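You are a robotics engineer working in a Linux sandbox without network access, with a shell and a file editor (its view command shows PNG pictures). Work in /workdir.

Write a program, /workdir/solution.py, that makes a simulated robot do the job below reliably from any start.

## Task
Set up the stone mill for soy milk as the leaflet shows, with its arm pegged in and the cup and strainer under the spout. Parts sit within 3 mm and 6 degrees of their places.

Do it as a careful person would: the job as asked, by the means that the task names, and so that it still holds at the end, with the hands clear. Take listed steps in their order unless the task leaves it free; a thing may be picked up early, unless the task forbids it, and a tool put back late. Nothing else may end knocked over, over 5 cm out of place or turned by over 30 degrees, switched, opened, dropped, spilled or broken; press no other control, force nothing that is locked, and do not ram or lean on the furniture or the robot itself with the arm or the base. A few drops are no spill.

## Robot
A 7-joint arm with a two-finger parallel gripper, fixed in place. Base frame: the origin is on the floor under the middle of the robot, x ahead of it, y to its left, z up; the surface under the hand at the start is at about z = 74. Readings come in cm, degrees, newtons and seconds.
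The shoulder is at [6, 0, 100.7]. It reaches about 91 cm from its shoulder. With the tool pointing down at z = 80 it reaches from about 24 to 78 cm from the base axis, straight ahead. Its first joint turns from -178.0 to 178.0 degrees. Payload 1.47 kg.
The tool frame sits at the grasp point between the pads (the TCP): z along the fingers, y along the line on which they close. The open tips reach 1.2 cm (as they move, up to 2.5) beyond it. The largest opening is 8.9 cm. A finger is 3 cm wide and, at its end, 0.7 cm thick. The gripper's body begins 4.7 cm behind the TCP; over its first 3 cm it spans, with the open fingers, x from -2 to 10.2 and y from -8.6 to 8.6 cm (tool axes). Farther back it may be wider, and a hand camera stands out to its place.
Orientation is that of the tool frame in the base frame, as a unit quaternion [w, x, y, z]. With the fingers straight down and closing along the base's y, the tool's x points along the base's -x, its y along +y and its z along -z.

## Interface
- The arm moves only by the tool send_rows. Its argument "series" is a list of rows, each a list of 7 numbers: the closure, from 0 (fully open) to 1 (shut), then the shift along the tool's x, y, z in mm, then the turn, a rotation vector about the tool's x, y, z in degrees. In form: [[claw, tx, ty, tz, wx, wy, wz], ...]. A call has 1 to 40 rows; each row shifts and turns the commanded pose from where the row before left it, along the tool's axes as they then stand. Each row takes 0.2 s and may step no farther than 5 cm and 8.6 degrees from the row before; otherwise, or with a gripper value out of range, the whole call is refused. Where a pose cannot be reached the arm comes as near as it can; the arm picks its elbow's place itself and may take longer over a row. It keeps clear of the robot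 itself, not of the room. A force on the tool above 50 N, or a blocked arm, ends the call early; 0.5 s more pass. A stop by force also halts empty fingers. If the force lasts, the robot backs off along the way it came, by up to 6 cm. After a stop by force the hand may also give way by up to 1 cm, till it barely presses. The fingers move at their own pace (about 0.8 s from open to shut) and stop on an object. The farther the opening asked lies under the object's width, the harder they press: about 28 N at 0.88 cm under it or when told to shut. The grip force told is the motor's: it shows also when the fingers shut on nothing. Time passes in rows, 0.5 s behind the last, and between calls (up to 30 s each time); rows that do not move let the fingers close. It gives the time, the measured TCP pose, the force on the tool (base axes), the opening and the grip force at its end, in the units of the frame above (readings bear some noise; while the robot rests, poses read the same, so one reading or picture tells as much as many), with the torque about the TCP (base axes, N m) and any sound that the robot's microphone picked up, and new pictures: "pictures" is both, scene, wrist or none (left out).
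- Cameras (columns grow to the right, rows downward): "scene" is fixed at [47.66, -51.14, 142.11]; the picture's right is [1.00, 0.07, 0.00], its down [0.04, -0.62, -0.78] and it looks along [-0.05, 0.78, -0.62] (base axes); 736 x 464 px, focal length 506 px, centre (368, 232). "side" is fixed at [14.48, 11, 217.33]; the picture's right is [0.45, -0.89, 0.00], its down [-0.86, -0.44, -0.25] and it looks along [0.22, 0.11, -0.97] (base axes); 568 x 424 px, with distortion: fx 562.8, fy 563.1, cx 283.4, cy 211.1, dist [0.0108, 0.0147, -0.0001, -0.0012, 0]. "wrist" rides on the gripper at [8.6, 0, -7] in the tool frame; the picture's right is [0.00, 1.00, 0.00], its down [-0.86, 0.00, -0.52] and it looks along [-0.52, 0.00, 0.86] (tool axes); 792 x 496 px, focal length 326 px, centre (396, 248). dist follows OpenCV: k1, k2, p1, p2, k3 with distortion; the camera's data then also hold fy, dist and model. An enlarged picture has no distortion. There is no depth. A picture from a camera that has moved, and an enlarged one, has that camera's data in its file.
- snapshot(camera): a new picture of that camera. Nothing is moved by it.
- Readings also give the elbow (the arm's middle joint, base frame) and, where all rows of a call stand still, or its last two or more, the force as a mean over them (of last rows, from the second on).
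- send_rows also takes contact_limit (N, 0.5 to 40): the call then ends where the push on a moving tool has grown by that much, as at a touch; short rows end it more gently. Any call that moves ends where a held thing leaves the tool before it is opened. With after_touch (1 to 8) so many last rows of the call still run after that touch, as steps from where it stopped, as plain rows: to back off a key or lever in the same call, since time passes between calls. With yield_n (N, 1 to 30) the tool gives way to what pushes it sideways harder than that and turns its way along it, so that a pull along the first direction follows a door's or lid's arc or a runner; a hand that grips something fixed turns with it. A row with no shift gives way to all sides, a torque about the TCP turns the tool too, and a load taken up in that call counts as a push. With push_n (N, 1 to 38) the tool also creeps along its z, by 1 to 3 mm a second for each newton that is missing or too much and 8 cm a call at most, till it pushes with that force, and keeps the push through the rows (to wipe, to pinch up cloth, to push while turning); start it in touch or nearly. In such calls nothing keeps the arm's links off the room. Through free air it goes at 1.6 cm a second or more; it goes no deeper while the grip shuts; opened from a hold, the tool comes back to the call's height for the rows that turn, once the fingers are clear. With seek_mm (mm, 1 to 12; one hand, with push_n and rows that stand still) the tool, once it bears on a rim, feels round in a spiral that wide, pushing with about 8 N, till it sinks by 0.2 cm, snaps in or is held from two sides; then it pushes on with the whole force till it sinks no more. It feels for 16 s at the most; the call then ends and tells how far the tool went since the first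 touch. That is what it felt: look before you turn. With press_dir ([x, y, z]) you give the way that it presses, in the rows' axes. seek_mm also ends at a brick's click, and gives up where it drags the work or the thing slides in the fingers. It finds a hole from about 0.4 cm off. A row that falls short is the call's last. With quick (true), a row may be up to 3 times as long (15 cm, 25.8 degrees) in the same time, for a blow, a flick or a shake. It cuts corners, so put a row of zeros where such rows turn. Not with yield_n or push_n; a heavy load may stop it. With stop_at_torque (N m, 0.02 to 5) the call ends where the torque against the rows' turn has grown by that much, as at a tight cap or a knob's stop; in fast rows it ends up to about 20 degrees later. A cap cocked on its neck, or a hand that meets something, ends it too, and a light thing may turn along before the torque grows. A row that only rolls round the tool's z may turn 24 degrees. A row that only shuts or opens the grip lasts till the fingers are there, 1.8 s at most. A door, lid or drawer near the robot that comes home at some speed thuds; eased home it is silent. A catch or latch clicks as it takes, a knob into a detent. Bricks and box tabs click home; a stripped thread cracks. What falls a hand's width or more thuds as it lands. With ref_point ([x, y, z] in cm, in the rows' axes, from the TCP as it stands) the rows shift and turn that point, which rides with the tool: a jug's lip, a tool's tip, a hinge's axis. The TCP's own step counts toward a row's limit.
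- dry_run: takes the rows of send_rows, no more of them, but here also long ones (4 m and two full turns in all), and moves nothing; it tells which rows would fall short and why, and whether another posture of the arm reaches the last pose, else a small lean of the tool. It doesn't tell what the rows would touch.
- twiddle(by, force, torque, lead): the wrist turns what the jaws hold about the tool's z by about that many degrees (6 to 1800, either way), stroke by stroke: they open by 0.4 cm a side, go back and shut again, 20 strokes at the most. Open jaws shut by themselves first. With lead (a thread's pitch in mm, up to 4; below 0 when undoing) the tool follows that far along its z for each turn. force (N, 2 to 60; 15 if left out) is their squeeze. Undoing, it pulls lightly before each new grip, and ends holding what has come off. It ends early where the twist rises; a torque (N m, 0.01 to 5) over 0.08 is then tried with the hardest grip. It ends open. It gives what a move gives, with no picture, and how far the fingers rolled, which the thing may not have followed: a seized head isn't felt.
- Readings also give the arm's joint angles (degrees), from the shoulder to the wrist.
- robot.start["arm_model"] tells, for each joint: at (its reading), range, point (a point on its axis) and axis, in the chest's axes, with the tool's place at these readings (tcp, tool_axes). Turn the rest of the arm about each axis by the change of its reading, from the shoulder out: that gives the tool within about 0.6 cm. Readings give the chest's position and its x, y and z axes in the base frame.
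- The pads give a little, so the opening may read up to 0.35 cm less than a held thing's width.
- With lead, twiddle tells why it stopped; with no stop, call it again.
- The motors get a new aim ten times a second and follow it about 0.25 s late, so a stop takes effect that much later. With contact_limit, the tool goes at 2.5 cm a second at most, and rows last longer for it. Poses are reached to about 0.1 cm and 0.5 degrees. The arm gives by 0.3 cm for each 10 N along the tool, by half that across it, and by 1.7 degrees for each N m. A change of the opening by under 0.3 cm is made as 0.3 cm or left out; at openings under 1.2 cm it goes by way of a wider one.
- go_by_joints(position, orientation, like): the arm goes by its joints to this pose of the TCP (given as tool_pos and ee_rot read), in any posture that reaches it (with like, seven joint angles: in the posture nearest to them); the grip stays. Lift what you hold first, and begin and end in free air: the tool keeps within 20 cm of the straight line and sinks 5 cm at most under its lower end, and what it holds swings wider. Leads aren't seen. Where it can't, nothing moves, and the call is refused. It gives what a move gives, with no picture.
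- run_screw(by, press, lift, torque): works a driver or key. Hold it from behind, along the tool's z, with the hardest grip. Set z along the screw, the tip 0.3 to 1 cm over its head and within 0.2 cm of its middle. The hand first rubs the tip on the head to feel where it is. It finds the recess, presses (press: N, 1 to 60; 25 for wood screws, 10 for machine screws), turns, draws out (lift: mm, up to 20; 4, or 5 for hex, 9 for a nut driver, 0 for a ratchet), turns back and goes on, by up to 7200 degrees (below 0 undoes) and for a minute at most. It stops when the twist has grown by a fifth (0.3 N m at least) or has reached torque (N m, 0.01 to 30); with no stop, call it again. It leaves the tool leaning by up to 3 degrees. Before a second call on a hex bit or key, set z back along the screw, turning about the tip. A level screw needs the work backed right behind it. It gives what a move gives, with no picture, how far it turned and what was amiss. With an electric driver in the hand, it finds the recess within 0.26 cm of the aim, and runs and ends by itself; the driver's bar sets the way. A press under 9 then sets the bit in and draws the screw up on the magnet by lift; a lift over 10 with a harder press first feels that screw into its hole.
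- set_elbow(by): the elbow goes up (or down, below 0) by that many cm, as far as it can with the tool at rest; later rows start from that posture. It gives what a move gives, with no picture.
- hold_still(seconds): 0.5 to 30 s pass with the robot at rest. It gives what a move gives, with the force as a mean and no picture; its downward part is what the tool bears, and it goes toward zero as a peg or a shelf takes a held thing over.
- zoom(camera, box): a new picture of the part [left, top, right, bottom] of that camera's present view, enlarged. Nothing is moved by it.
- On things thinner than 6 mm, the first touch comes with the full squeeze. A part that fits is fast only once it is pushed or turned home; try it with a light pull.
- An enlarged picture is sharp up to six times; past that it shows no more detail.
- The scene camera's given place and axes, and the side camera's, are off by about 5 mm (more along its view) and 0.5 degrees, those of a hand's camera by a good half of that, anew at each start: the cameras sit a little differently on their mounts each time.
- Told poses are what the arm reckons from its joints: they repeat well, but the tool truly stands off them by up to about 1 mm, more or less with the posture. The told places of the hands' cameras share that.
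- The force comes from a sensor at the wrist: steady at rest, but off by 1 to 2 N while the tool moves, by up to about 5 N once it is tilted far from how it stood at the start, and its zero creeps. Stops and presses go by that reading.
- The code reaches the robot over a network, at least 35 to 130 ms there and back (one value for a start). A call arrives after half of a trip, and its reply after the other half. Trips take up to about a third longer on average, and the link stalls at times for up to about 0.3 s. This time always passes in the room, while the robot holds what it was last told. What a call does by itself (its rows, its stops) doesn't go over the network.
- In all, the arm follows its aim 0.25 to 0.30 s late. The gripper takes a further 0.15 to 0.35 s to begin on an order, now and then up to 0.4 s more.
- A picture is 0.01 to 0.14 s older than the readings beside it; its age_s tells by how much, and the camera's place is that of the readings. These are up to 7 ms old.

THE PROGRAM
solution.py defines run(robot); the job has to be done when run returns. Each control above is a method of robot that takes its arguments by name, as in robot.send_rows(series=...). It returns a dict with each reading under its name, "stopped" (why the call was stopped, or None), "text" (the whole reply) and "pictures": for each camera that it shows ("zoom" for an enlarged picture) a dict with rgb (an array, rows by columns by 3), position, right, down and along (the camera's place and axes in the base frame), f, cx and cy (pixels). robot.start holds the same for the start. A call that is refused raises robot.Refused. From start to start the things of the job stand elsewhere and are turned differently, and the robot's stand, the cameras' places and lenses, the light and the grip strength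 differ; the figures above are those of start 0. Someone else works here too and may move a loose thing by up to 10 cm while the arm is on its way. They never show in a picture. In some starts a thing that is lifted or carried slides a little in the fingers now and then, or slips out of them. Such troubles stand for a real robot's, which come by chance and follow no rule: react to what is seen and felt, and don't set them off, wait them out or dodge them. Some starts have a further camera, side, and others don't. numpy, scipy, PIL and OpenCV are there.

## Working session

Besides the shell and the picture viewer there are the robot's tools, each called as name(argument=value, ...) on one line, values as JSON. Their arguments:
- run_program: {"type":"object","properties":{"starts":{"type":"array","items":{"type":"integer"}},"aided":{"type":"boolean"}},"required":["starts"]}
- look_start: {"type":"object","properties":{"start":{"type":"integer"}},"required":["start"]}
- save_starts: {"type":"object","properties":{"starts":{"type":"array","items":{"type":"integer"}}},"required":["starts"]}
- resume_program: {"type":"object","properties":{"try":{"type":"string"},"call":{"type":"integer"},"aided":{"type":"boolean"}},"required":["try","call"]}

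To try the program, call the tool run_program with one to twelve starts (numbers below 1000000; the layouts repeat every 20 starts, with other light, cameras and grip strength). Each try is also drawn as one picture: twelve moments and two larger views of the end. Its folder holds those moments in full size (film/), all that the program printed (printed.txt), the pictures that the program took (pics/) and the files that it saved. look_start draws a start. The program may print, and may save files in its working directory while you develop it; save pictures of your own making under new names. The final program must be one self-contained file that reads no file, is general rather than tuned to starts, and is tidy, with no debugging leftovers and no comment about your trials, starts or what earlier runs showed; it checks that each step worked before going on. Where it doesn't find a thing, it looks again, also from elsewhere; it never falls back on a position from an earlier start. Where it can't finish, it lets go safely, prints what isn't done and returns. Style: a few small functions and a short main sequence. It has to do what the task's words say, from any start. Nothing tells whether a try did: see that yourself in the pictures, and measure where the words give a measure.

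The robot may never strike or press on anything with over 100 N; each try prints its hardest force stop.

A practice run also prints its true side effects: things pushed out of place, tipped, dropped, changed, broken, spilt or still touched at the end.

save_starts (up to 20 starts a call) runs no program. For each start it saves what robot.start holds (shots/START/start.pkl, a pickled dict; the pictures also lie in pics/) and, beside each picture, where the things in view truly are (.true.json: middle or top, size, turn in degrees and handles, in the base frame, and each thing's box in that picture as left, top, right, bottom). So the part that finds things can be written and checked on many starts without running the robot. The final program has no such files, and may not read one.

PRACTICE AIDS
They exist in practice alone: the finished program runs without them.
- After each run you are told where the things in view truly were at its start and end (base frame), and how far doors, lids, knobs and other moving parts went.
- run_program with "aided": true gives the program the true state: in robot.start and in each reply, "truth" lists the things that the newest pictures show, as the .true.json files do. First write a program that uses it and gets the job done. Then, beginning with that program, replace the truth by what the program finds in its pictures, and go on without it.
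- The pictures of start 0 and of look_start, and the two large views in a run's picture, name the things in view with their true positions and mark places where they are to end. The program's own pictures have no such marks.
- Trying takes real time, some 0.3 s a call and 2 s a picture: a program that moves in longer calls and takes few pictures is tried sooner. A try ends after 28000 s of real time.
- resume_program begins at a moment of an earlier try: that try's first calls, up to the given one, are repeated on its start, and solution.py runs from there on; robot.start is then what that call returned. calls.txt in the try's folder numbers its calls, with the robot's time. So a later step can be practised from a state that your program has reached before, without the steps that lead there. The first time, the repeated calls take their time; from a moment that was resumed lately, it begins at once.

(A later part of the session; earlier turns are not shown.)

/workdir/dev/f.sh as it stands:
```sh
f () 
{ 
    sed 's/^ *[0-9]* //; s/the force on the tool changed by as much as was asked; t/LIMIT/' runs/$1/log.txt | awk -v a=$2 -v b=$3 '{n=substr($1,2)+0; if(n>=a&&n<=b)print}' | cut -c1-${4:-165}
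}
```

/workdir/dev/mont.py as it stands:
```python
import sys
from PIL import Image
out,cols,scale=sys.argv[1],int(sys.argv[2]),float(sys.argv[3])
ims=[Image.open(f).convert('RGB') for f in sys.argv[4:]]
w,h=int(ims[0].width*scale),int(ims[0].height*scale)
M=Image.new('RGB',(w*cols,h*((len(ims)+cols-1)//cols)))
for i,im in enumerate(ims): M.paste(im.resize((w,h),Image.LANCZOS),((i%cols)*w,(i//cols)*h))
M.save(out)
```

run_program(starts=[47,50,112,119,202,314,721,742,765,787,809,831], aided=true)

```text
start 47: the program ran to its end; ended at 900 s after 490 calls; force stops 0; side effects: none; picture: runs/026_start47/film.png
truly, at the start (base frame, cm): stone mill basin middle [43.3, 43.1, 79.9], turned 35.0 degrees; brass pivot middle [12.2, 67.3, 76.4], turned 34.0 degrees; top millstone middle [34.8, 61.7, 77.3], turned -169.0 degrees; mill arm middle [16.0, 60.0, 75.7], turned 44.0 degrees; locking peg middle [27.9, 67.3, 76.2], turned 47.0 degrees; mill handle middle [10.2, 71.0, 77.6], turned 66.0 degrees; bean hopper middle [57.6, 32.4, 77.4], turned -173.0 degrees; soy milk cup middle [74.8, 19.2, 77.2], turned 138.0 degrees; pulp strainer middle [63.7, 10.1, 76.7], turned 94.0 degrees; bamboo spout middle [55.2, 15.3, 76.2], turned 154.0 degrees; green draining board middle [60.9, 22.8, 74.5], turned -38.0 degrees
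truly, at the end (base frame, cm): stone mill basin middle [43.3, 43.1, 79.9], turned 35.0 degrees; brass pivot middle [39.6, 40.6, 85.6], turned -38.0 degrees; top millstone middle [39.6, 40.7, 88.3], turned -55.0 degrees; mill arm middle [43.4, 35.3, 87.7], turned -55.0 degrees; locking peg middle [41.8, 37.6, 89.5], turned -70.0 degrees; mill handle middle [45.4, 32.5, 90.6], turned 5.0 degrees; bean hopper middle [39.6, 40.7, 91.7], turned -168.0 degrees; soy milk cup middle [51.1, 48.6, 78.2], turned -174.0 degrees; pulp strainer middle [51.1, 48.5, 80.3], turned 84.0 degrees; bamboo spout middle [47.5, 46.0, 84.3], turned 35.0 degrees; green draining board middle [18.6, 62.3, 75.2], turned -45.0 degrees
The mill is set up.

start 50: the program ran to its end; ended at 982 s after 520 calls; force stops 0; side effects: none; picture: runs/026_start50/film.png
truly, at the start (base frame, cm): stone mill basin middle [49.6, 48.3, 79.9], turned 28.0 degrees; brass pivot middle [13.2, 57.0, 76.4], turned -84.0 degrees; top millstone middle [30.8, 63.9, 77.5], turned -134.0 degrees; mill arm middle [15.7, 60.9, 76.2], turned -31.0 degrees; locking peg middle [20.1, 74.9, 75.6], turned -30.0 degrees; mill handle middle [29.2, 74.1, 75.1], turned -36.0 degrees; bean hopper middle [56.1, 28.6, 76.4], turned -27.0 degrees; soy milk cup middle [68.6, 20.4, 77.6], turned 124.0 degrees; pulp strainer middle [67.5, 10.2, 76.7], turned -37.0 degrees; bamboo spout middle [59.7, 13.1, 76.2], turned 21.0 degrees; green draining board middle [66.0, 17.3, 74.5], turned -37.0 degrees
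truly, at the end (base frame, cm): stone mill basin middle [49.6, 48.3, 79.9], turned 28.0 degrees; brass pivot middle [45.7, 46.3, 85.6], turned -122.0 degrees; top millstone middle [45.7, 46.4, 88.3], turned -62.0 degrees; mill arm middle [48.8, 40.5, 87.7], turned -62.0 degrees; locking peg middle [47.5, 43.1, 89.5], turned -137.0 degrees; mill handle middle [50.4, 37.4, 90.6], turned 88.0 degrees; bean hopper middle [45.7, 46.4, 91.7], turned -155.0 degrees; soy milk cup middle [57.9, 52.7, 78.2], turned 62.0 degrees; pulp strainer middle [58.0, 52.7, 80.3], turned 51.0 degrees; bamboo spout middle [54.0, 50.6, 84.3], turned 28.0 degrees; green draining board middle [20.8, 62.3, 75.2], turned -39.0 degrees
The mill is set up.

start 112: the program ran to its end; ended at 883 s after 480 calls; force stops 0; side effects: none; picture: runs/026_start112/film.png
truly, at the start (base frame, cm): stone mill basin middle [34.7, 35.9, 79.9], turned -79.0 degrees; brass pivot middle [7.3, 50.2, 76.4], turned -72.0 degrees; top millstone middle [17.9, 55.8, 77.5], turned -132.0 degrees; mill arm middle [-6.3, 63.5, 74.7], turned 77.0 degrees; locking peg middle [5.9, 54.9, 75.6], turned 164.0 degrees; mill handle middle [19.9, 42.1, 75.1], turned 56.0 degrees; bean hopper middle [52.6, 19.9, 77.4], turned -46.0 degrees; soy milk cup middle [65.9, 18.9, 77.2], turned 18.0 degrees; pulp strainer middle [60.1, 6.8, 76.7], turned -14.0 degrees; bamboo spout middle [50.9, 7.5, 76.2], turned -133.0 degrees; green draining board middle [11.8, 56.5, 75.2], turned -42.0 degrees
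truly, at the end (base frame, cm): stone mill basin middle [34.7, 35.9, 79.9], turned -79.0 degrees; brass pivot middle [33.9, 40.1, 85.6], turned -95.0 degrees; top millstone middle [34.0, 40.2, 88.3], turned -169.0 degrees; mill arm middle [27.5, 38.9, 87.7], turned -169.0 degrees; locking peg middle [30.3, 39.5, 89.5], turned 101.0 degrees; mill handle middle [24.1, 38.3, 90.6], turned 118.0 degrees; bean hopper middle [34.0, 40.2, 91.7], turned -19.0 degrees; soy milk cup middle [36.5, 26.6, 78.2], turned 92.0 degrees; pulp strainer middle [36.5, 26.6, 80.3], turned -63.0 degrees; bamboo spout middle [35.7, 30.9, 84.3], turned -79.0 degrees; green draining board middle [55.9, 12.3, 74.5], turned -36.0 degrees
The mill is set up.

start 119: the program ran to its end; ended at 991 s after 544 calls; force stops 0; side effects: none; picture: runs/026_start119/film.png
truly, at the start (base frame, cm): stone mill basin middle [44.8, 39.8, 79.9], turned -165.0 degrees; brass pivot middle [14.7, 66.4, 76.4], turned 95.0 degrees; top millstone middle [21.2, 50.9, 77.5], turned -139.0 degrees; mill arm middle [11.7, 46.2, 75.7], turned 174.0 degrees; locking peg middle [20.5, 63.8, 74.6], turned -141.0 degrees; mill handle middle [27.6, 46.5, 77.6], turned -160.0 degrees; bean hopper middle [59.5, 16.5, 77.4], turned -59.0 degrees; soy milk cup middle [61.1, -1.7, 77.6], turned 89.0 degrees; pulp strainer middle [53.8, 4.0, 76.7], turned 43.0 degrees; bamboo spout middle [50.1, 16.0, 76.2], turned -103.0 degrees; green draining board middle [15.2, 52.4, 75.2], turned -49.0 degrees
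truly, at the end (base frame, cm): stone mill basin middle [44.8, 39.8, 79.9], turned -165.0 degrees; brass pivot middle [49.0, 40.9, 85.6], turned 45.0 degrees; top millstone middle [49.0, 40.8, 88.3], turned 105.0 degrees; mill arm middle [47.3, 47.2, 87.7], turned 105.0 degrees; locking peg middle [48.0, 44.4, 89.5], turned 123.0 degrees; mill handle middle [46.4, 50.6, 90.6], turned -175.0 degrees; bean hopper middle [49.0, 40.9, 91.7], turned -29.0 degrees; soy milk cup middle [35.7, 37.3, 78.2], turned 135.0 degrees; pulp strainer middle [35.6, 37.4, 80.3], turned 105.0 degrees; bamboo spout middle [40.0, 38.5, 84.3], turned -165.0 degrees; green draining board middle [15.2, 52.4, 75.2], turned -49.0 degrees
The mill is set up.

start 202: the program ran to its end; ended at 1415 s after 705 calls; force stops 0; side effects: none; picture: runs/026_start202/film.png
truly, at the start (base frame, cm): stone mill basin middle [44.7, 32.1, 79.9], turned 63.0 degrees; brass pivot middle [28.1, 63.5, 74.6], turned 50.0 degrees; top millstone middle [30.3, 49.9, 77.5], turned -141.0 degrees; mill arm middle [17.7, 47.2, 75.7], turned -103.0 degrees; locking peg middle [19.1, 63.0, 76.2], turned -8.0 degrees; mill handle middle [31.8, 61.8, 75.4], turned 130.0 degrees; bean hopper middle [59.2, 18.0, 77.4], turned 84.0 degrees; soy milk cup middle [75.1, 10.4, 77.6], turned -83.0 degrees; pulp strainer middle [61.6, 1.5, 76.7], turned 59.0 degrees; bamboo spout middle [55.7, 9.4, 76.2], turned -6.0 degrees; green draining board middle [24.4, 51.6, 75.2], turned -51.0 degrees
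truly, at the end (base frame, cm): stone mill basin middle [44.7, 32.1, 79.9], turned 63.0 degrees; brass pivot middle [42.7, 28.3, 85.6], turned 47.0 degrees; top millstone middle [42.7, 28.2, 88.3], turned -27.0 degrees; mill arm middle [48.6, 25.2, 87.7], turned -28.0 degrees; locking peg middle [45.9, 26.5, 89.5], turned -80.0 degrees; mill handle middle [51.6, 23.6, 90.6], turned 31.0 degrees; bean hopper middle [42.7, 28.3, 91.7], turned 132.0 degrees; soy milk cup middle [49.1, 40.5, 78.2], turned 7.0 degrees; pulp strainer middle [49.1, 40.6, 80.3], turned 91.0 degrees; bamboo spout middle [47.0, 36.5, 84.3], turned 63.0 degrees; green draining board middle [24.4, 51.6, 75.2], turned -51.0 degrees
The mill is set up.

start 314: the program ran to its end; ended at 1113 s after 598 calls; force stops 0; side effects: none; picture: runs/026_start314/film.png
truly, at the start (base frame, cm): stone mill basin middle [49.5, 3.4, 79.9], turned 20.0 degrees; brass pivot middle [32.2, 40.4, 76.4], turned 126.0 degrees; top millstone middle [48.9, 26.4, 77.5], turned 13.0 degrees; mill arm middle [31.8, 33.9, 75.7], turned 33.0 degrees; locking peg middle [37.8, 46.1, 75.6], turned -131.0 degrees; mill handle middle [27.1, 26.5, 75.1], turned 84.0 degrees; bean hopper middle [45.2, -18.3, 77.4], turned -173.0 degrees; soy milk cup middle [45.9, -28.3, 77.6], turned -111.0 degrees; pulp strainer middle [32.1, -35.4, 76.7], turned -116.0 degrees; bamboo spout middle [34.5, -17.8, 76.2], turned 28.0 degrees; green draining board middle [41.0, 36.0, 75.2], turned -94.0 degrees; stone mill leaflet middle [76.9, 11.6, 87.3], turned -92.0 degrees
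truly, at the end (base frame, cm): stone mill basin middle [49.5, 3.4, 79.9], turned 20.0 degrees; brass pivot middle [45.4, 2.0, 85.6], turned 80.0 degrees; top millstone middle [45.4, 2.1, 88.3], turned -71.0 degrees; mill arm middle [47.6, -4.1, 87.7], turned -70.0 degrees; locking peg middle [46.6, -1.4, 89.5], turned 170.0 degrees; mill handle middle [48.8, -7.3, 90.6], turned 5.0 degrees; bean hopper middle [45.5, 2.2, 91.7], turned -140.0 degrees; soy milk cup middle [58.4, 6.7, 78.2], turned -151.0 degrees; pulp strainer middle [58.3, 6.7, 80.3], turned 20.0 degrees; bamboo spout middle [54.4, 5.2, 84.3], turned 20.0 degrees; green draining board middle [39.9, -26.0, 74.5], turned -84.0 degrees
The mill is set up.

start 721: the program ran to its end; ended at 907 s after 508 calls; force stops 0; side effects: none; picture: runs/026_start721/film.png
truly, at the start (base frame, cm): stone mill basin middle [43.9, -13.3, 79.9], turned -153.0 degrees; brass pivot middle [49.4, 28.4, 75.4], turned 37.0 degrees; top millstone middle [47.3, 13.4, 77.3], turned 156.0 degrees; mill arm middle [38.7, 27.4, 75.7], turned 50.0 degrees; locking peg middle [30.8, 8.0, 76.2], turned 31.0 degrees; mill handle middle [29.2, 16.6, 78.6], turned 48.0 degrees; bean hopper middle [52.4, -33.7, 76.3], turned 140.0 degrees; soy milk cup middle [47.1, -48.6, 77.6], turned 7.0 degrees; pulp strainer middle [33.3, -52.1, 76.7], turned 162.0 degrees; bamboo spout middle [34.4, -35.3, 76.2], turned -143.0 degrees; green draining board middle [38.3, -42.2, 74.5], turned -90.0 degrees
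truly, at the end (base frame, cm): stone mill basin middle [43.9, -13.3, 79.9], turned -153.0 degrees; brass pivot middle [47.8, -11.3, 85.6], turned -18.0 degrees; top millstone middle [47.9, -11.4, 88.3], turned 118.0 degrees; mill arm middle [44.8, -5.5, 87.7], turned 117.0 degrees; locking peg middle [46.1, -8.0, 89.5], turned -3.0 degrees; mill handle middle [43.4, -2.4, 90.6], turned 28.0 degrees; bean hopper middle [48.0, -11.3, 91.7], turned -124.0 degrees; soy milk cup middle [35.6, -17.5, 78.2], turned 154.0 degrees; pulp strainer middle [35.6, -17.5, 80.3], turned 84.0 degrees; bamboo spout middle [39.5, -15.5, 84.3], turned -153.0 degrees; green draining board middle [38.3, -42.2, 74.5], turned -90.0 degrees
The mill is set up.

start 742: the program ran to its end; ended at 1142 s after 620 calls; force stops 0; side effects: none; picture: runs/026_start742/film.png
truly, at the start (base frame, cm): stone mill basin middle [44.7, 32.1, 79.9], turned 63.0 degrees; brass pivot middle [28.1, 63.5, 74.6], turned 50.0 degrees; top millstone middle [30.3, 49.9, 77.5], turned -141.0 degrees; mill arm middle [17.7, 47.2, 75.7], turned -103.0 degrees; locking peg middle [19.1, 63.0, 76.2], turned -8.0 degrees; mill handle middle [31.8, 61.8, 75.4], turned 130.0 degrees; bean hopper middle [59.2, 18.0, 77.4], turned 84.0 degrees; soy milk cup middle [75.1, 10.4, 77.6], turned -83.0 degrees; pulp strainer middle [61.6, 1.5, 76.7], turned 59.0 degrees; bamboo spout middle [55.7, 9.4, 76.2], turned -6.0 degrees; green draining board middle [24.4, 51.6, 75.2], turned -51.0 degrees
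truly, at the end (base frame, cm): stone mill basin middle [44.7, 32.1, 79.9], turned 63.0 degrees; brass pivot middle [42.7, 28.3, 85.6], turned -86.0 degrees; top millstone middle [42.7, 28.3, 88.3], turned -28.0 degrees; mill arm middle [48.6, 25.3, 87.7], turned -28.0 degrees; locking peg middle [46.0, 26.5, 89.5], turned -7.0 degrees; mill handle middle [51.6, 23.6, 90.6], turned 94.0 degrees; bean hopper middle [42.6, 28.4, 91.7], turned 71.0 degrees; soy milk cup middle [49.1, 40.4, 78.2], turned -86.0 degrees; pulp strainer middle [49.1, 40.5, 80.3], turned 107.0 degrees; bamboo spout middle [47.0, 36.5, 84.3], turned 63.0 degrees; green draining board middle [66.3, 8.8, 74.5], turned -41.0 degrees
The mill is set up.

start 765: the program ran to its end; ended at 1007 s after 539 calls; force stops 0; side effects: none; picture: runs/026_start765/film.png
truly, at the start (base frame, cm): stone mill basin middle [52.2, -7.3, 79.9], turned 3.0 degrees; brass pivot middle [44.4, 18.0, 76.4], turned -50.0 degrees; top millstone middle [54.3, 13.5, 77.3], turned -24.0 degrees; mill arm middle [46.6, 29.2, 76.1], turned -134.0 degrees; locking peg middle [35.2, 30.9, 74.6], turned -25.0 degrees; mill handle middle [43.1, 13.4, 78.6], turned 139.0 degrees; bean hopper middle [55.3, -35.5, 76.3], turned -103.0 degrees; soy milk cup middle [51.4, -49.7, 77.6], turned 103.0 degrees; pulp strainer middle [33.5, -44.4, 76.3], turned 113.0 degrees; bamboo spout middle [37.2, -31.8, 76.2], turned 127.0 degrees; green draining board middle [43.9, -40.6, 74.5], turned -80.0 degrees
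truly, at the end (base frame, cm): stone mill basin middle [52.2, -7.3, 79.9], turned 3.0 degrees; brass pivot middle [47.8, -7.4, 85.6], turned -34.0 degrees; top millstone middle [47.8, -7.4, 88.3], turned -85.0 degrees; mill arm middle [48.2, -14.0, 87.7], turned -88.0 degrees; locking peg middle [48.1, -11.1, 89.5], turned -99.0 degrees; mill handle middle [48.3, -17.5, 90.6], turned 93.0 degrees; bean hopper middle [47.8, -7.4, 91.7], turned -144.0 degrees; soy milk cup middle [61.6, -6.7, 78.2], turned 166.0 degrees; pulp strainer middle [61.6, -6.7, 80.3], turned 167.0 degrees; bamboo spout middle [57.3, -7.0, 84.3], turned 3.0 degrees; green draining board middle [44.5, 21.6, 75.2], turned -101.0 degrees
The mill is set up.

start 787: the program ran to its end; ended at 1600 s after 853 calls; force stops 0; side effects: none; picture: runs/026_start787/film.png
truly, at the start (base frame, cm): stone mill basin middle [43.3, 43.1, 79.9], turned 35.0 degrees; brass pivot middle [12.2, 67.3, 76.4], turned 34.0 degrees; top millstone middle [34.8, 61.7, 77.3], turned -169.0 degrees; mill arm middle [16.0, 60.0, 75.7], turned 44.0 degrees; locking peg middle [27.9, 67.3, 76.2], turned 47.0 degrees; mill handle middle [10.2, 71.0, 77.6], turned 66.0 degrees; bean hopper middle [57.6, 32.4, 77.4], turned -173.0 degrees; soy milk cup middle [74.8, 19.2, 77.2], turned 138.0 degrees; pulp strainer middle [63.7, 10.1, 76.7], turned 94.0 degrees; bamboo spout middle [55.2, 15.3, 76.2], turned 154.0 degrees; green draining board middle [18.6, 62.3, 75.2], turned -45.0 degrees
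truly, at the end (base frame, cm): stone mill basin middle [43.3, 43.1, 79.9], turned 35.0 degrees; brass pivot middle [39.7, 40.6, 85.6], turned -159.0 degrees; top millstone middle [39.7, 40.6, 88.3], turned -56.0 degrees; mill arm middle [43.4, 35.1, 87.7], turned -56.0 degrees; locking peg middle [41.8, 37.4, 89.5], turned 91.0 degrees; mill handle middle [45.3, 32.3, 90.6], turned -160.0 degrees; bean hopper middle [39.7, 40.6, 91.7], turned -154.0 degrees; soy milk cup middle [51.1, 48.4, 78.2], turned 168.0 degrees; pulp strainer middle [51.0, 48.4, 80.3], turned 69.0 degrees; bamboo spout middle [47.4, 46.0, 84.3], turned 35.0 degrees; green draining board middle [18.6, 62.4, 75.2], turned -45.0 degrees
The mill is set up.

start 809: the program ran to its end; ended at 992 s after 520 calls; force stops 0; side effects: none; picture: runs/026_start809/film.png
truly, at the start (base frame, cm): stone mill basin middle [53.0, 37.9, 79.9], turned 27.0 degrees; brass pivot middle [8.3, 53.6, 75.4], turned 28.0 degrees; top millstone middle [29.2, 42.9, 77.5], turned -70.0 degrees; mill arm middle [15.8, 47.4, 75.7], turned -6.0 degrees; locking peg middle [18.7, 63.2, 75.6], turned -33.0 degrees; mill handle middle [22.8, 61.1, 78.6], turned -33.0 degrees; bean hopper middle [62.7, 21.4, 77.4], turned 57.0 degrees; soy milk cup middle [73.2, 13.4, 77.6], turned 116.0 degrees; pulp strainer middle [62.1, 5.5, 76.7], turned 28.0 degrees; bamboo spout middle [71.3, 0.0, 75.9], turned -134.0 degrees; green draining board middle [65.9, 12.1, 74.5], turned -47.0 degrees; green draining board middle [23.2, 52.6, 75.2], turned -47.0 degrees
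truly, at the end (base frame, cm): stone mill basin middle [53.0, 37.9, 79.9], turned 27.0 degrees; brass pivot middle [49.2, 36.0, 85.6], turned -21.0 degrees; top millstone middle [49.1, 36.1, 88.3], turned -63.0 degrees; mill arm middle [52.2, 30.2, 87.7], turned -63.0 degrees; locking peg middle [50.8, 32.7, 89.5], turned -153.0 degrees; mill handle middle [53.7, 27.1, 90.6], turned -81.0 degrees; bean hopper middle [49.0, 36.1, 91.7], turned 71.0 degrees; soy milk cup middle [61.5, 42.3, 78.2], turned 158.0 degrees; pulp strainer middle [61.4, 42.3, 80.3], turned 10.0 degrees; bamboo spout middle [57.5, 40.2, 84.3], turned 27.0 degrees; green draining board middle [23.2, 52.6, 75.2], turned -47.0 degrees
The mill is set up.

start 831: the program ran to its end; ended at 844 s after 477 calls; force stops 0; side effects: none; picture: runs/026_start831/film.png
truly, at the start (base frame, cm): stone mill basin middle [40.9, 35.2, 79.9], turned -115.0 degrees; brass pivot middle [12.1, 57.1, 76.4], turned 58.0 degrees; top millstone middle [28.8, 50.8, 77.5], turned 146.0 degrees; mill arm middle [20.7, 60.3, 76.1], turned 5.0 degrees; locking peg middle [5.6, 54.6, 75.6], turned 123.0 degrees; mill handle middle [19.6, 40.2, 78.6], turned -129.0 degrees; bean hopper middle [57.0, 19.4, 77.4], turned -106.0 degrees; soy milk cup middle [64.5, 5.3, 77.6], turned -47.0 degrees; pulp strainer middle [58.6, -1.0, 76.7], turned 83.0 degrees; bamboo spout middle [51.2, 12.5, 76.2], turned -48.0 degrees; green draining board middle [18.6, 52.8, 75.2], turned -53.0 degrees
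truly, at the end (base frame, cm): stone mill basin middle [40.9, 35.2, 79.9], turned -115.0 degrees; brass pivot middle [42.8, 39.1, 85.6], turned 13.0 degrees; top millstone middle [42.9, 39.1, 88.3], turned 155.0 degrees; mill arm middle [36.9, 41.9, 87.7], turned 155.0 degrees; locking peg middle [39.5, 40.7, 89.5], turned 80.0 degrees; mill handle middle [33.7, 43.4, 90.6], turned -140.0 degrees; bean hopper middle [43.0, 39.1, 91.7], turned -84.0 degrees; soy milk cup middle [36.8, 26.7, 78.2], turned 93.0 degrees; pulp strainer middle [36.8, 26.7, 80.3], turned -31.0 degrees; bamboo spout middle [38.7, 30.7, 84.3], turned -115.0 degrees; green draining board middle [18.6, 52.8, 75.2], turned -53.0 degrees; stone mill leaflet middle [63.4, 57.9, 87.3], turned -60.0 degrees
The mill is set up.
```

```bash
cd /workdir; cat > dev/br.sh <<'E'
#!/bin/bash
for r in "$@"; do echo "#### $r"; sed 's/^ *[0-9]* //' /workdir/runs/$r/log.txt | grep "TROUBLE\|seated.*False\|False col\|seek\|REFUSED\|TRUTH\|park\|adjust\|Error\|drag\|make_room" | cut -c1-140; done
E
chmod +x dev/br.sh; dev/br.sh $(cd runs; ls -d 026_*)
```

```text
#### 026_start112
c226 park handle
#### 026_start119
c187 park peg
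c202   TROUBLE it has slipped out
c203    TROUBLE no free way
c244  seen peg False col -0.99 edge 0.05 [12.56 49.93 75.63] tilt 90.6 yaw -114.8 | truth[19.2 44.6 75.6] 90 159.0
c244  TROUBLE it has moved
#### 026_start202
c54 make_room pivot
c54  drag pivot
c61   TRUTH MOVED pivot [28.1, 63.5, 74.6] 90 -> [30.3, 64.2, 74.6] 90
c78 park pivot
c493  TROUBLE it has slipped out
c531 park spout
c559 park spout
c586 park spout
c615 park spout
#### 026_start314
c78  ! send_rows push_n seek_mm | wrist_force: [0.2, 0.3, 0.6] | mean force: [-0.46, -0.7, 6.64] | the tool went since the first touch: [-0.
c146  TROUBLE it has slipped out
c234 park peg
c322  TROUBLE it has slipped out
#### 026_start47
c316  TRUTH MOVED cup [74.8, 19.2, 77.2] 18 -> [77.6, 11.2, 76.6] 0
c319  seen cup False col -0.91 edge 0.02 [74.95 19.27 77.19] tilt 17.6 yaw -172.3 | truth[77.6 11.1 76.6] 0 137.0
c319  TROUBLE it has moved
#### 026_start50
c229 park handle
#### 026_start721
#### 026_start742
c51 make_room pivot
c58  park handle
c87 make_room pivot
c87  drag pivot
c94   TRUTH MOVED pivot [28.1, 63.5, 74.6] 90 -> [30.9, 60.8, 74.6] 90
c112 park pivot
c125   TROUBLE it has slipped out
#### 026_start765
c213 park peg
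#### 026_start787
c66  TROUBLE it has slipped out
c106  seen pivot False col -0.75 edge 0.34 [14.94 70.55 75.58] tilt 90.0 yaw -0.3 | truth[14.9 70.5 75.6] 90 -90.0
c106  TROUBLE it has moved
c136 park pivot
c149   TROUBLE the grip is not as wide as it should be
c183 make_room pivot
c192  park handle
c240  TROUBLE it has slipped out
c451  ! send_rows push_n seek_mm | wrist_force: [0.5, 2.6, 7.3] | mean force: [-0.93, -0.83, 7.33] | the tool went since the first touch: [0
c635  TROUBLE it has slipped out
c675  seen strainer False col -0.99 edge 0.05 [60.11 33.44 76.68] tilt 0.4 yaw -105.0 | truth[56.8 24.2 76.7] 0 125.0
c675  TROUBLE it has moved
c767  TROUBLE it has slipped out
#### 026_start809
c190 park peg
c438  TRUTH MOVED spout [71.3, 0.0, 75.9] 22 -> [71.2, -6.2, 75.2] 0
c441  seen spout False col -0.84 edge 0.11 [71.42 -0.13 75.87] tilt 21.5 yaw -134.2 | truth[71.2 -6.2 75.2] 0 -139.0
c441  TROUBLE it has moved
#### 026_start831
c82  ! send_rows push_n seek_mm | wrist_force: [0.5, 0.0, 0.6] | mean force: [-1.5, -1.25, 4.56] | the tool went since the first touch: [-0.
```

```bash
cd /workdir && . dev/f.sh; f 026_start202 485 650 150 | grep -v "glide True\|swing off\|seated\|  plan spout 2 30" | grep -v "seen \(arm\|peg\|handle\|hopper\|cup\|strainer\|basin\)" | head -70; f 026_start787 66 240 150 | grep -v "swing off\|seated\|find\|  plan" | head -70; python3 dev/mont.py /tmp/m.png 2 0.7 runs/026_start787/o106_pivot.jpg runs/026_start787/o10[0-2]_pivot.jpg runs/026_start787/o14[0-9]_pivot.jpg runs/026_start787/o13[0-9]_pivot.jpg
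```

```text
c486  seen spout True col 0.91 edge 0.83 [55.64 9.43 76.24] tilt 0.5 yaw -6.0 | truth[55.7 9.4 76.2] 0 -6.0
c490  grip 0 -> 2.6 27.9 F [1.2 0.3 0.5]
c490 insert spout
c492  ! send_rows | wrist_force: [1.2, 0.6, 0.4] | stopped in row 11: the held thing left the tool; the commanded pose is now  |
c493  TROUBLE it has slipped out
c493 recover spout
c493  search spout
c493   survey_parts
c501    find spout 1.22 [63.5 13.8 77.4]
c508   find spout 1.21 [63.5 13.8 76.1]
c508   seen spout True col 0.90 edge 0.51 [63.50 13.83 76.12] tilt 91.6 yaw 19.9 | truth[63.6 13.7 76.2] 180 20.0
c508  survey_mill
c531 find spout 1.32 [63.5 13.7 76.2]
c531 seen spout True col 0.90 edge 0.50 [63.54 13.72 76.19] tilt 179.8 yaw 20.1 | truth[63.6 13.7 76.2] 180 20.0
c531 plan spout 2 30.00
c531 plan spout 1 0.90 g 0.68 w 2.6 gap 0.8 tilt 0 beta 180 at [2.39 0.00 -0.35]
c531 park spout
c531  plan spout 2 1.20 g 0.68 w 2.6 gap 0.8 tilt 0 beta 180 at [2.39 0.00 -0.35]
c531  plan spout 2 1.47 g 0.68 w 2.6 gap 0.8 tilt 0 beta 180 at [2.39 0.00 -0.35]
c531  plan spout 2 1.55 g 0.85 w 2.6 gap 0.8 tilt 0 beta 180 at [2.39 0.00 -0.98]
c531  take_hold spout
c532   grip 4.2 -> 4.24 0.0 F [1.2 0.4 -0.1]
c536   seen spout True col 0.92 edge 0.54 [63.53 13.69 76.22] tilt 179.8 yaw 20.1 | truth[63.6 13.7 76.2] 180 20.0
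c540   grip 0 -> 2.6 27.6 F [1.2 0.4 0.6]
c540  set_down
c544   seen spout True col 0.93 edge 0.49 [63.84 5.70 78.30] tilt 179.4 yaw 19.9 | truth[63.9 5.7 78.3] 179 20.0
c544   held moved [-0.1 0.5 0.2] [0.1 -0.4 0.2] w 2.6
c546   ! send_rows contact_limit | wrist_force: [1.3, 0.5, 1.4] | stopped in row 20: LIMIT |
c547   glide False miss [0.5 -0.0 3.6] [-0.1 -0.4 0.2] F [1.2 0.3 1.1]
c548   grip 4.2 -> 4.2 0.0 F [1.4 0.5 0.5]
c559 find spout 1.34 [63.9 5.7 76.2]
c559 seen spout True col 0.93 edge 0.48 [63.93 5.74 76.21] tilt 179.6 yaw 19.6 | truth[64.0 5.7 76.2] 180 21.0
c559 plan spout 2 30.00
c559 plan spout 1 1.12 g 0.68 w 2.6 gap 0.8 tilt 0 beta 180 at [2.39 0.00 -0.35]
c559 park spout
c559  plan spout 2 1.63 g 0.68 w 2.6 gap 0.8 tilt 0 beta 180 at [2.39 0.00 -0.35]
c559  plan spout 2 1.67 g 0.68 w 2.6 gap 0.8 tilt 0 beta 180 at [2.39 0.00 -0.35]
c559  plan spout 2 1.43 g 0.68 w 2.6 gap 0.8 tilt 0 beta 180 at [2.39 0.00 -0.35]
c559  take_hold spout
c560   grip 4.2 -> 4.2 0.1 F [1.2 0.5 1.1]
c565   seen spout True col 0.92 edge 0.49 [63.92 5.67 76.24] tilt 179.6 yaw 19.7 | truth[64.0 5.7 76.2] 180 21.0
c569   grip 0 -> 2.6 27.9 F [0.3 0.2 3.1]
c569  set_down
c573   seen spout True col 0.93 edge 0.46 [72.29 5.67 78.47] tilt 179.8 yaw 19.1 | truth[72.3 5.7 78.4] 180 20.0
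c573   held moved [-0.8 0.5 -0.5] [-0.1 -0.2 0.4] w 2.6
c575   ! send_rows contact_limit | wrist_force: [0.9, 0.4, 1.2] | stopped in row 18: LIMIT |
c576   glide False miss [0.8 0.2 3.7] [0.3 0.1 0.1] F [0.7 0.3 1.0]
c577   grip 4.2 -> 4.2 0.2 F [0.8 0.4 0.7]
c586 find spout 1.40 [72.4 5.6 76.2]
c586 seen spout True col 0.93 edge 0.53 [72.42 5.63 76.21] tilt 179.2 yaw 19.6 | truth[72.5 5.7 76.2] 180 20.0
c586 plan spout 2 30.00
c586 plan spout 1 0.96 g 0.68 w 2.6 gap 0.8 tilt 1 beta 180 at [2.39 0.00 -0.35]
c586 park spout
c586  plan spout 2 1.34 g 0.68 w 2.6 gap 0.8 tilt 1 beta 180 at [2.39 0.00 -0.35]
c586  plan spout 2 1.71 g 0.68 w 2.6 gap 0.8 tilt 1 beta 180 at [2.39 0.00 -0.35]
c586  plan spout 2 1.30 g 0.77 w 4.1 gap 0.8 tilt 1 beta 180 at [0.11 0.00 -0.24]
c586  take_hold spout
c587   grip 5.7 -> 5.72 0.2 F [0.9 -0.4 1.0]
c590   seen spout True col 0.93 edge 0.53 [72.45 5.63 76.21] tilt 179.2 yaw 19.6 | truth[72.5 5.7 76.2] 180 20.0
c594   grip 0 -> 4.08 28.2 F [0.9 0.1 0.7]
c594  set_down
c602   seen spout True col 0.93 edge 0.51 [23.96 54.70 78.36] tilt 179.7 yaw 19.6 | truth[23.9 54.7 78.4] 180 20.0
c602   held moved [0.2 0.6 0.3] [-0.0 -0.0 0.4] w 4.08
c604   ! send_rows contact_limit | wrist_force: [1.3, 0.3, 1.0] | stopped in row 12: LIMIT |
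c605   glide False miss [-0.4 0.4 11.2] [-0.1 -0.1 -0.0] F [1.2 0.1 0.8]
c606   grip 5.7 -> 5.76 0.0 F [1.3 0.3 0.6]
c615 find spout 1.36 [24.0 54.2 76.7]
c615 seen spout True col 0.90 edge 0.50 [23.94 54.23 76.73] tilt 158.6 yaw 22.2 | truth[23.9 54.1 76.6] 159 23.0
c615 plan spout 2 30.00
c615 plan spout 1 2.00 g 1.02 w 2.6 gap 0.8 tilt 21 beta 180 at [2.39 0.00 -1.41]
c66  TROUBLE it has slipped out
c66 recover pivot
c66  search pivot
c66   survey_parts
c82   seen pivot True col 0.89 edge 0.78 [14.96 70.57 75.59] tilt 89.4 yaw 90.3 | truth[14.9 70.5 75.6] 90 -90.0
c82  survey_mill
c94   seen basin True col 0.72 edge 0.53 [43.15 43.13 79.88] tilt 0.0 yaw 34.8 | truth[43.3 43.1 79.9] 0 35.0
c102 seen pivot True col 0.83 edge 0.86 [14.95 70.56 75.59] tilt 90.0 yaw 89.7 | truth[14.9 70.5 75.6] 90 -90.0
c102 plan pivot 2 5.36 g 2.74 w 1.2 gap 0.8 tilt 0 beta 90 at [2.05 0.00 3.64]
c102 take_hold pivot
c103  grip 2.8 -> 2.79 0.1 F [-0.3 0.1 0.2]
c106  seen pivot False col -0.75 edge 0.34 [14.94 70.55 75.58] tilt 90.0 yaw -0.3 | truth[14.9 70.5 75.6] 90 -90.0
c106  TROUBLE it has moved
c106 recover pivot
c106  survey_mill
c119   seen basin True col 0.78 edge 0.56 [43.20 43.12 79.90] tilt 0.0 yaw 34.9 | truth[43.3 43.1 79.9] 0 35.0
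c119  survey_parts
c136 seen pivot True col 0.83 edge 0.65 [14.91 70.57 75.54] tilt 90.4 yaw 89.1 | truth[14.9 70.5 75.6] 90 -90.0
c136 plan pivot 2 30.00
c136 plan pivot 1 9.68 g 5.22 w 2.8 gap 0.8 tilt 60 beta 90 at [-1.12 2.64 1.40]
c136 park pivot
c136  take_hold pivot
c137   grip 4.4 -> 4.39 0.1 F [-0.4 0.3 0.3]
c144   seen pivot True col 0.92 edge 0.81 [15.00 70.48 75.52] tilt 90.4 yaw 88.4 | truth[14.9 70.5 75.6] 90 -90.0
c145   glide True miss [-0.0 -0.4 0.2] [0.0 0.2 -0.1] F [-0.4 0.2 0.4]
c146   glide True miss [0.1 0.1 0.3] [-0.1 -0.3 -0.1] F [-0.2 0.4 0.4]
c147   glide True miss [0.5 -0.4 -0.2] [-0.1 -0.3 -0.1] F [-0.2 0.2 0.6]
c148   grip 0 -> 0.0 22.4 F [-0.1 0.3 0.7]
c149   grip 4.4 -> 4.45 0.0 F [-0.1 0.4 0.7]
c149   TROUBLE the grip is not as wide as it should be
c149 recover pivot
c149  survey_mill
c150   glide True miss [-0.5 0.9 -0.1] [0.0 -0.0 0.1] F [-0.2 0.2 0.3]
c164   seen basin True col 0.72 edge 0.52 [43.20 43.11 79.89] tilt 0.0 yaw 34.9 | truth[43.3 43.1 79.9] 0 35.0
c164  survey_parts
c183 seen pivot True col 0.93 edge 0.82 [14.12 71.42 75.56] tilt 89.9 yaw -115.0 | truth[14.1 71.3 75.6] 90 -116.0
c183 plan pivot 2 30.00
c183 plan pivot 1 30.00
c183 make_room pivot
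c192  seen handle True col 0.85 edge 0.62 [10.21 71.01 77.54] tilt 0.2 yaw 0.0 | truth[10.2 71.0 77.6] 0 66.0
c192  park handle
c192   take_hold handle
c193    grip 3.8 -> 3.84 0.0 F [-0.3 0.1 0.5]
c197    seen handle True col 0.84 edge 0.89 [10.21 71.01 77.51] tilt 0.3 yaw -165.0 | truth[10.2 71.0 77.6] 0 66.0
c198    glide True miss [0.9 -0.4 0.5] [0.1 -0.1 0.2] F [-0.5 0.0 0.2]
c199    glide True miss [0.5 0.2 -0.2] [-0.0 -0.1 0.1] F [-0.3 0.1 0.3]
c200    glide True miss [-0.6 0.0 -0.0] [0.1 -0.1 0.2] F [-0.3 0.3 0.3]
c201    grip 0 -> 2.18 28.0 F [-0.2 0.3 0.4]
c201   set_down
c202    glide True miss [0.1 -0.1 0.1] [0.0 0.1 -0.1] F [-0.5 0.1 0.3]
c211    seen handle True col 0.69 edge 0.77 [83.86 31.43 77.02] tilt 89.6 yaw -7.6 | truth[83.9 31.5 77.1] 90 -68.0
c211    held moved [-0.2 -0.0 0.2] [0.1 0.2 -0.1] w 2.18
c212    glide True miss [-0.3 0.9 -0.2] [-0.2 -0.2 -0.1] F [-0.4 0.1 0.0]
c213    ! send_rows contact_limit | wrist_force: [-0.2, 0.1, 0.9] | stopped in row 19: LIMIT |
c214    glide False miss [-0.4 0.4 4.2] [-0.2 -0.2 -0.1] F [-0.4 0.1 0.7]
c215    grip 3.8 -> 3.81 0.0 F [-0.2 0.1 0.3]
c224 seen pivot True col 0.83 edge 0.72 [14.05 71.37 75.54] tilt 89.4 yaw -115.0 | truth[14.1 71.3 75.6] 90 -116.0
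c224 plan pivot 2 7.05 g 2.66 w 1.2 gap 0.8 tilt 1 beta 90 at [2.20 0.00 -0.52]
c224 take_hold pivot
c225  grip 2.8 -> 2.79 0.0 F [-0.3 0.4 0.1]
c230  seen pivot True col 0.89 edge 0.87 [14.09 71.39 75.56] tilt 90.6 yaw -24.8 | truth[14.1 71.3 75.6] 90 -116.0
c231  glide True miss [0.7 -0.2 -0.3] [0.2 0.2 -0.1] F [-0.1 0.3 0.1]
c232  glide True miss [-0.7 -0.3 0.8] [-0.2 -0.1 -0.0] F [-0.2 0.2 0.1]
c233  glide True miss [-0.4 0.2 -1.1] [-0.0 -0.2 0.5] F [-0.5 0.0 -0.1]
c234  grip 0 -> 1.16 27.8 F [-0.5 -0.1 0.2]
c234 insert pivot
c235  glide True miss [-0.0 0.4 -0.6] [0.0 -0.0 0.1] F [-0.4 0.3 -0.2]
c239  ! send_rows | wrist_force: [-0.2, 0.2, 0.3] | heard: thud | stopped in row 6: the held thing left the tool; the commanded pose is now t |
c240  TROUBLE it has slipped out
c240 recover pivot
```

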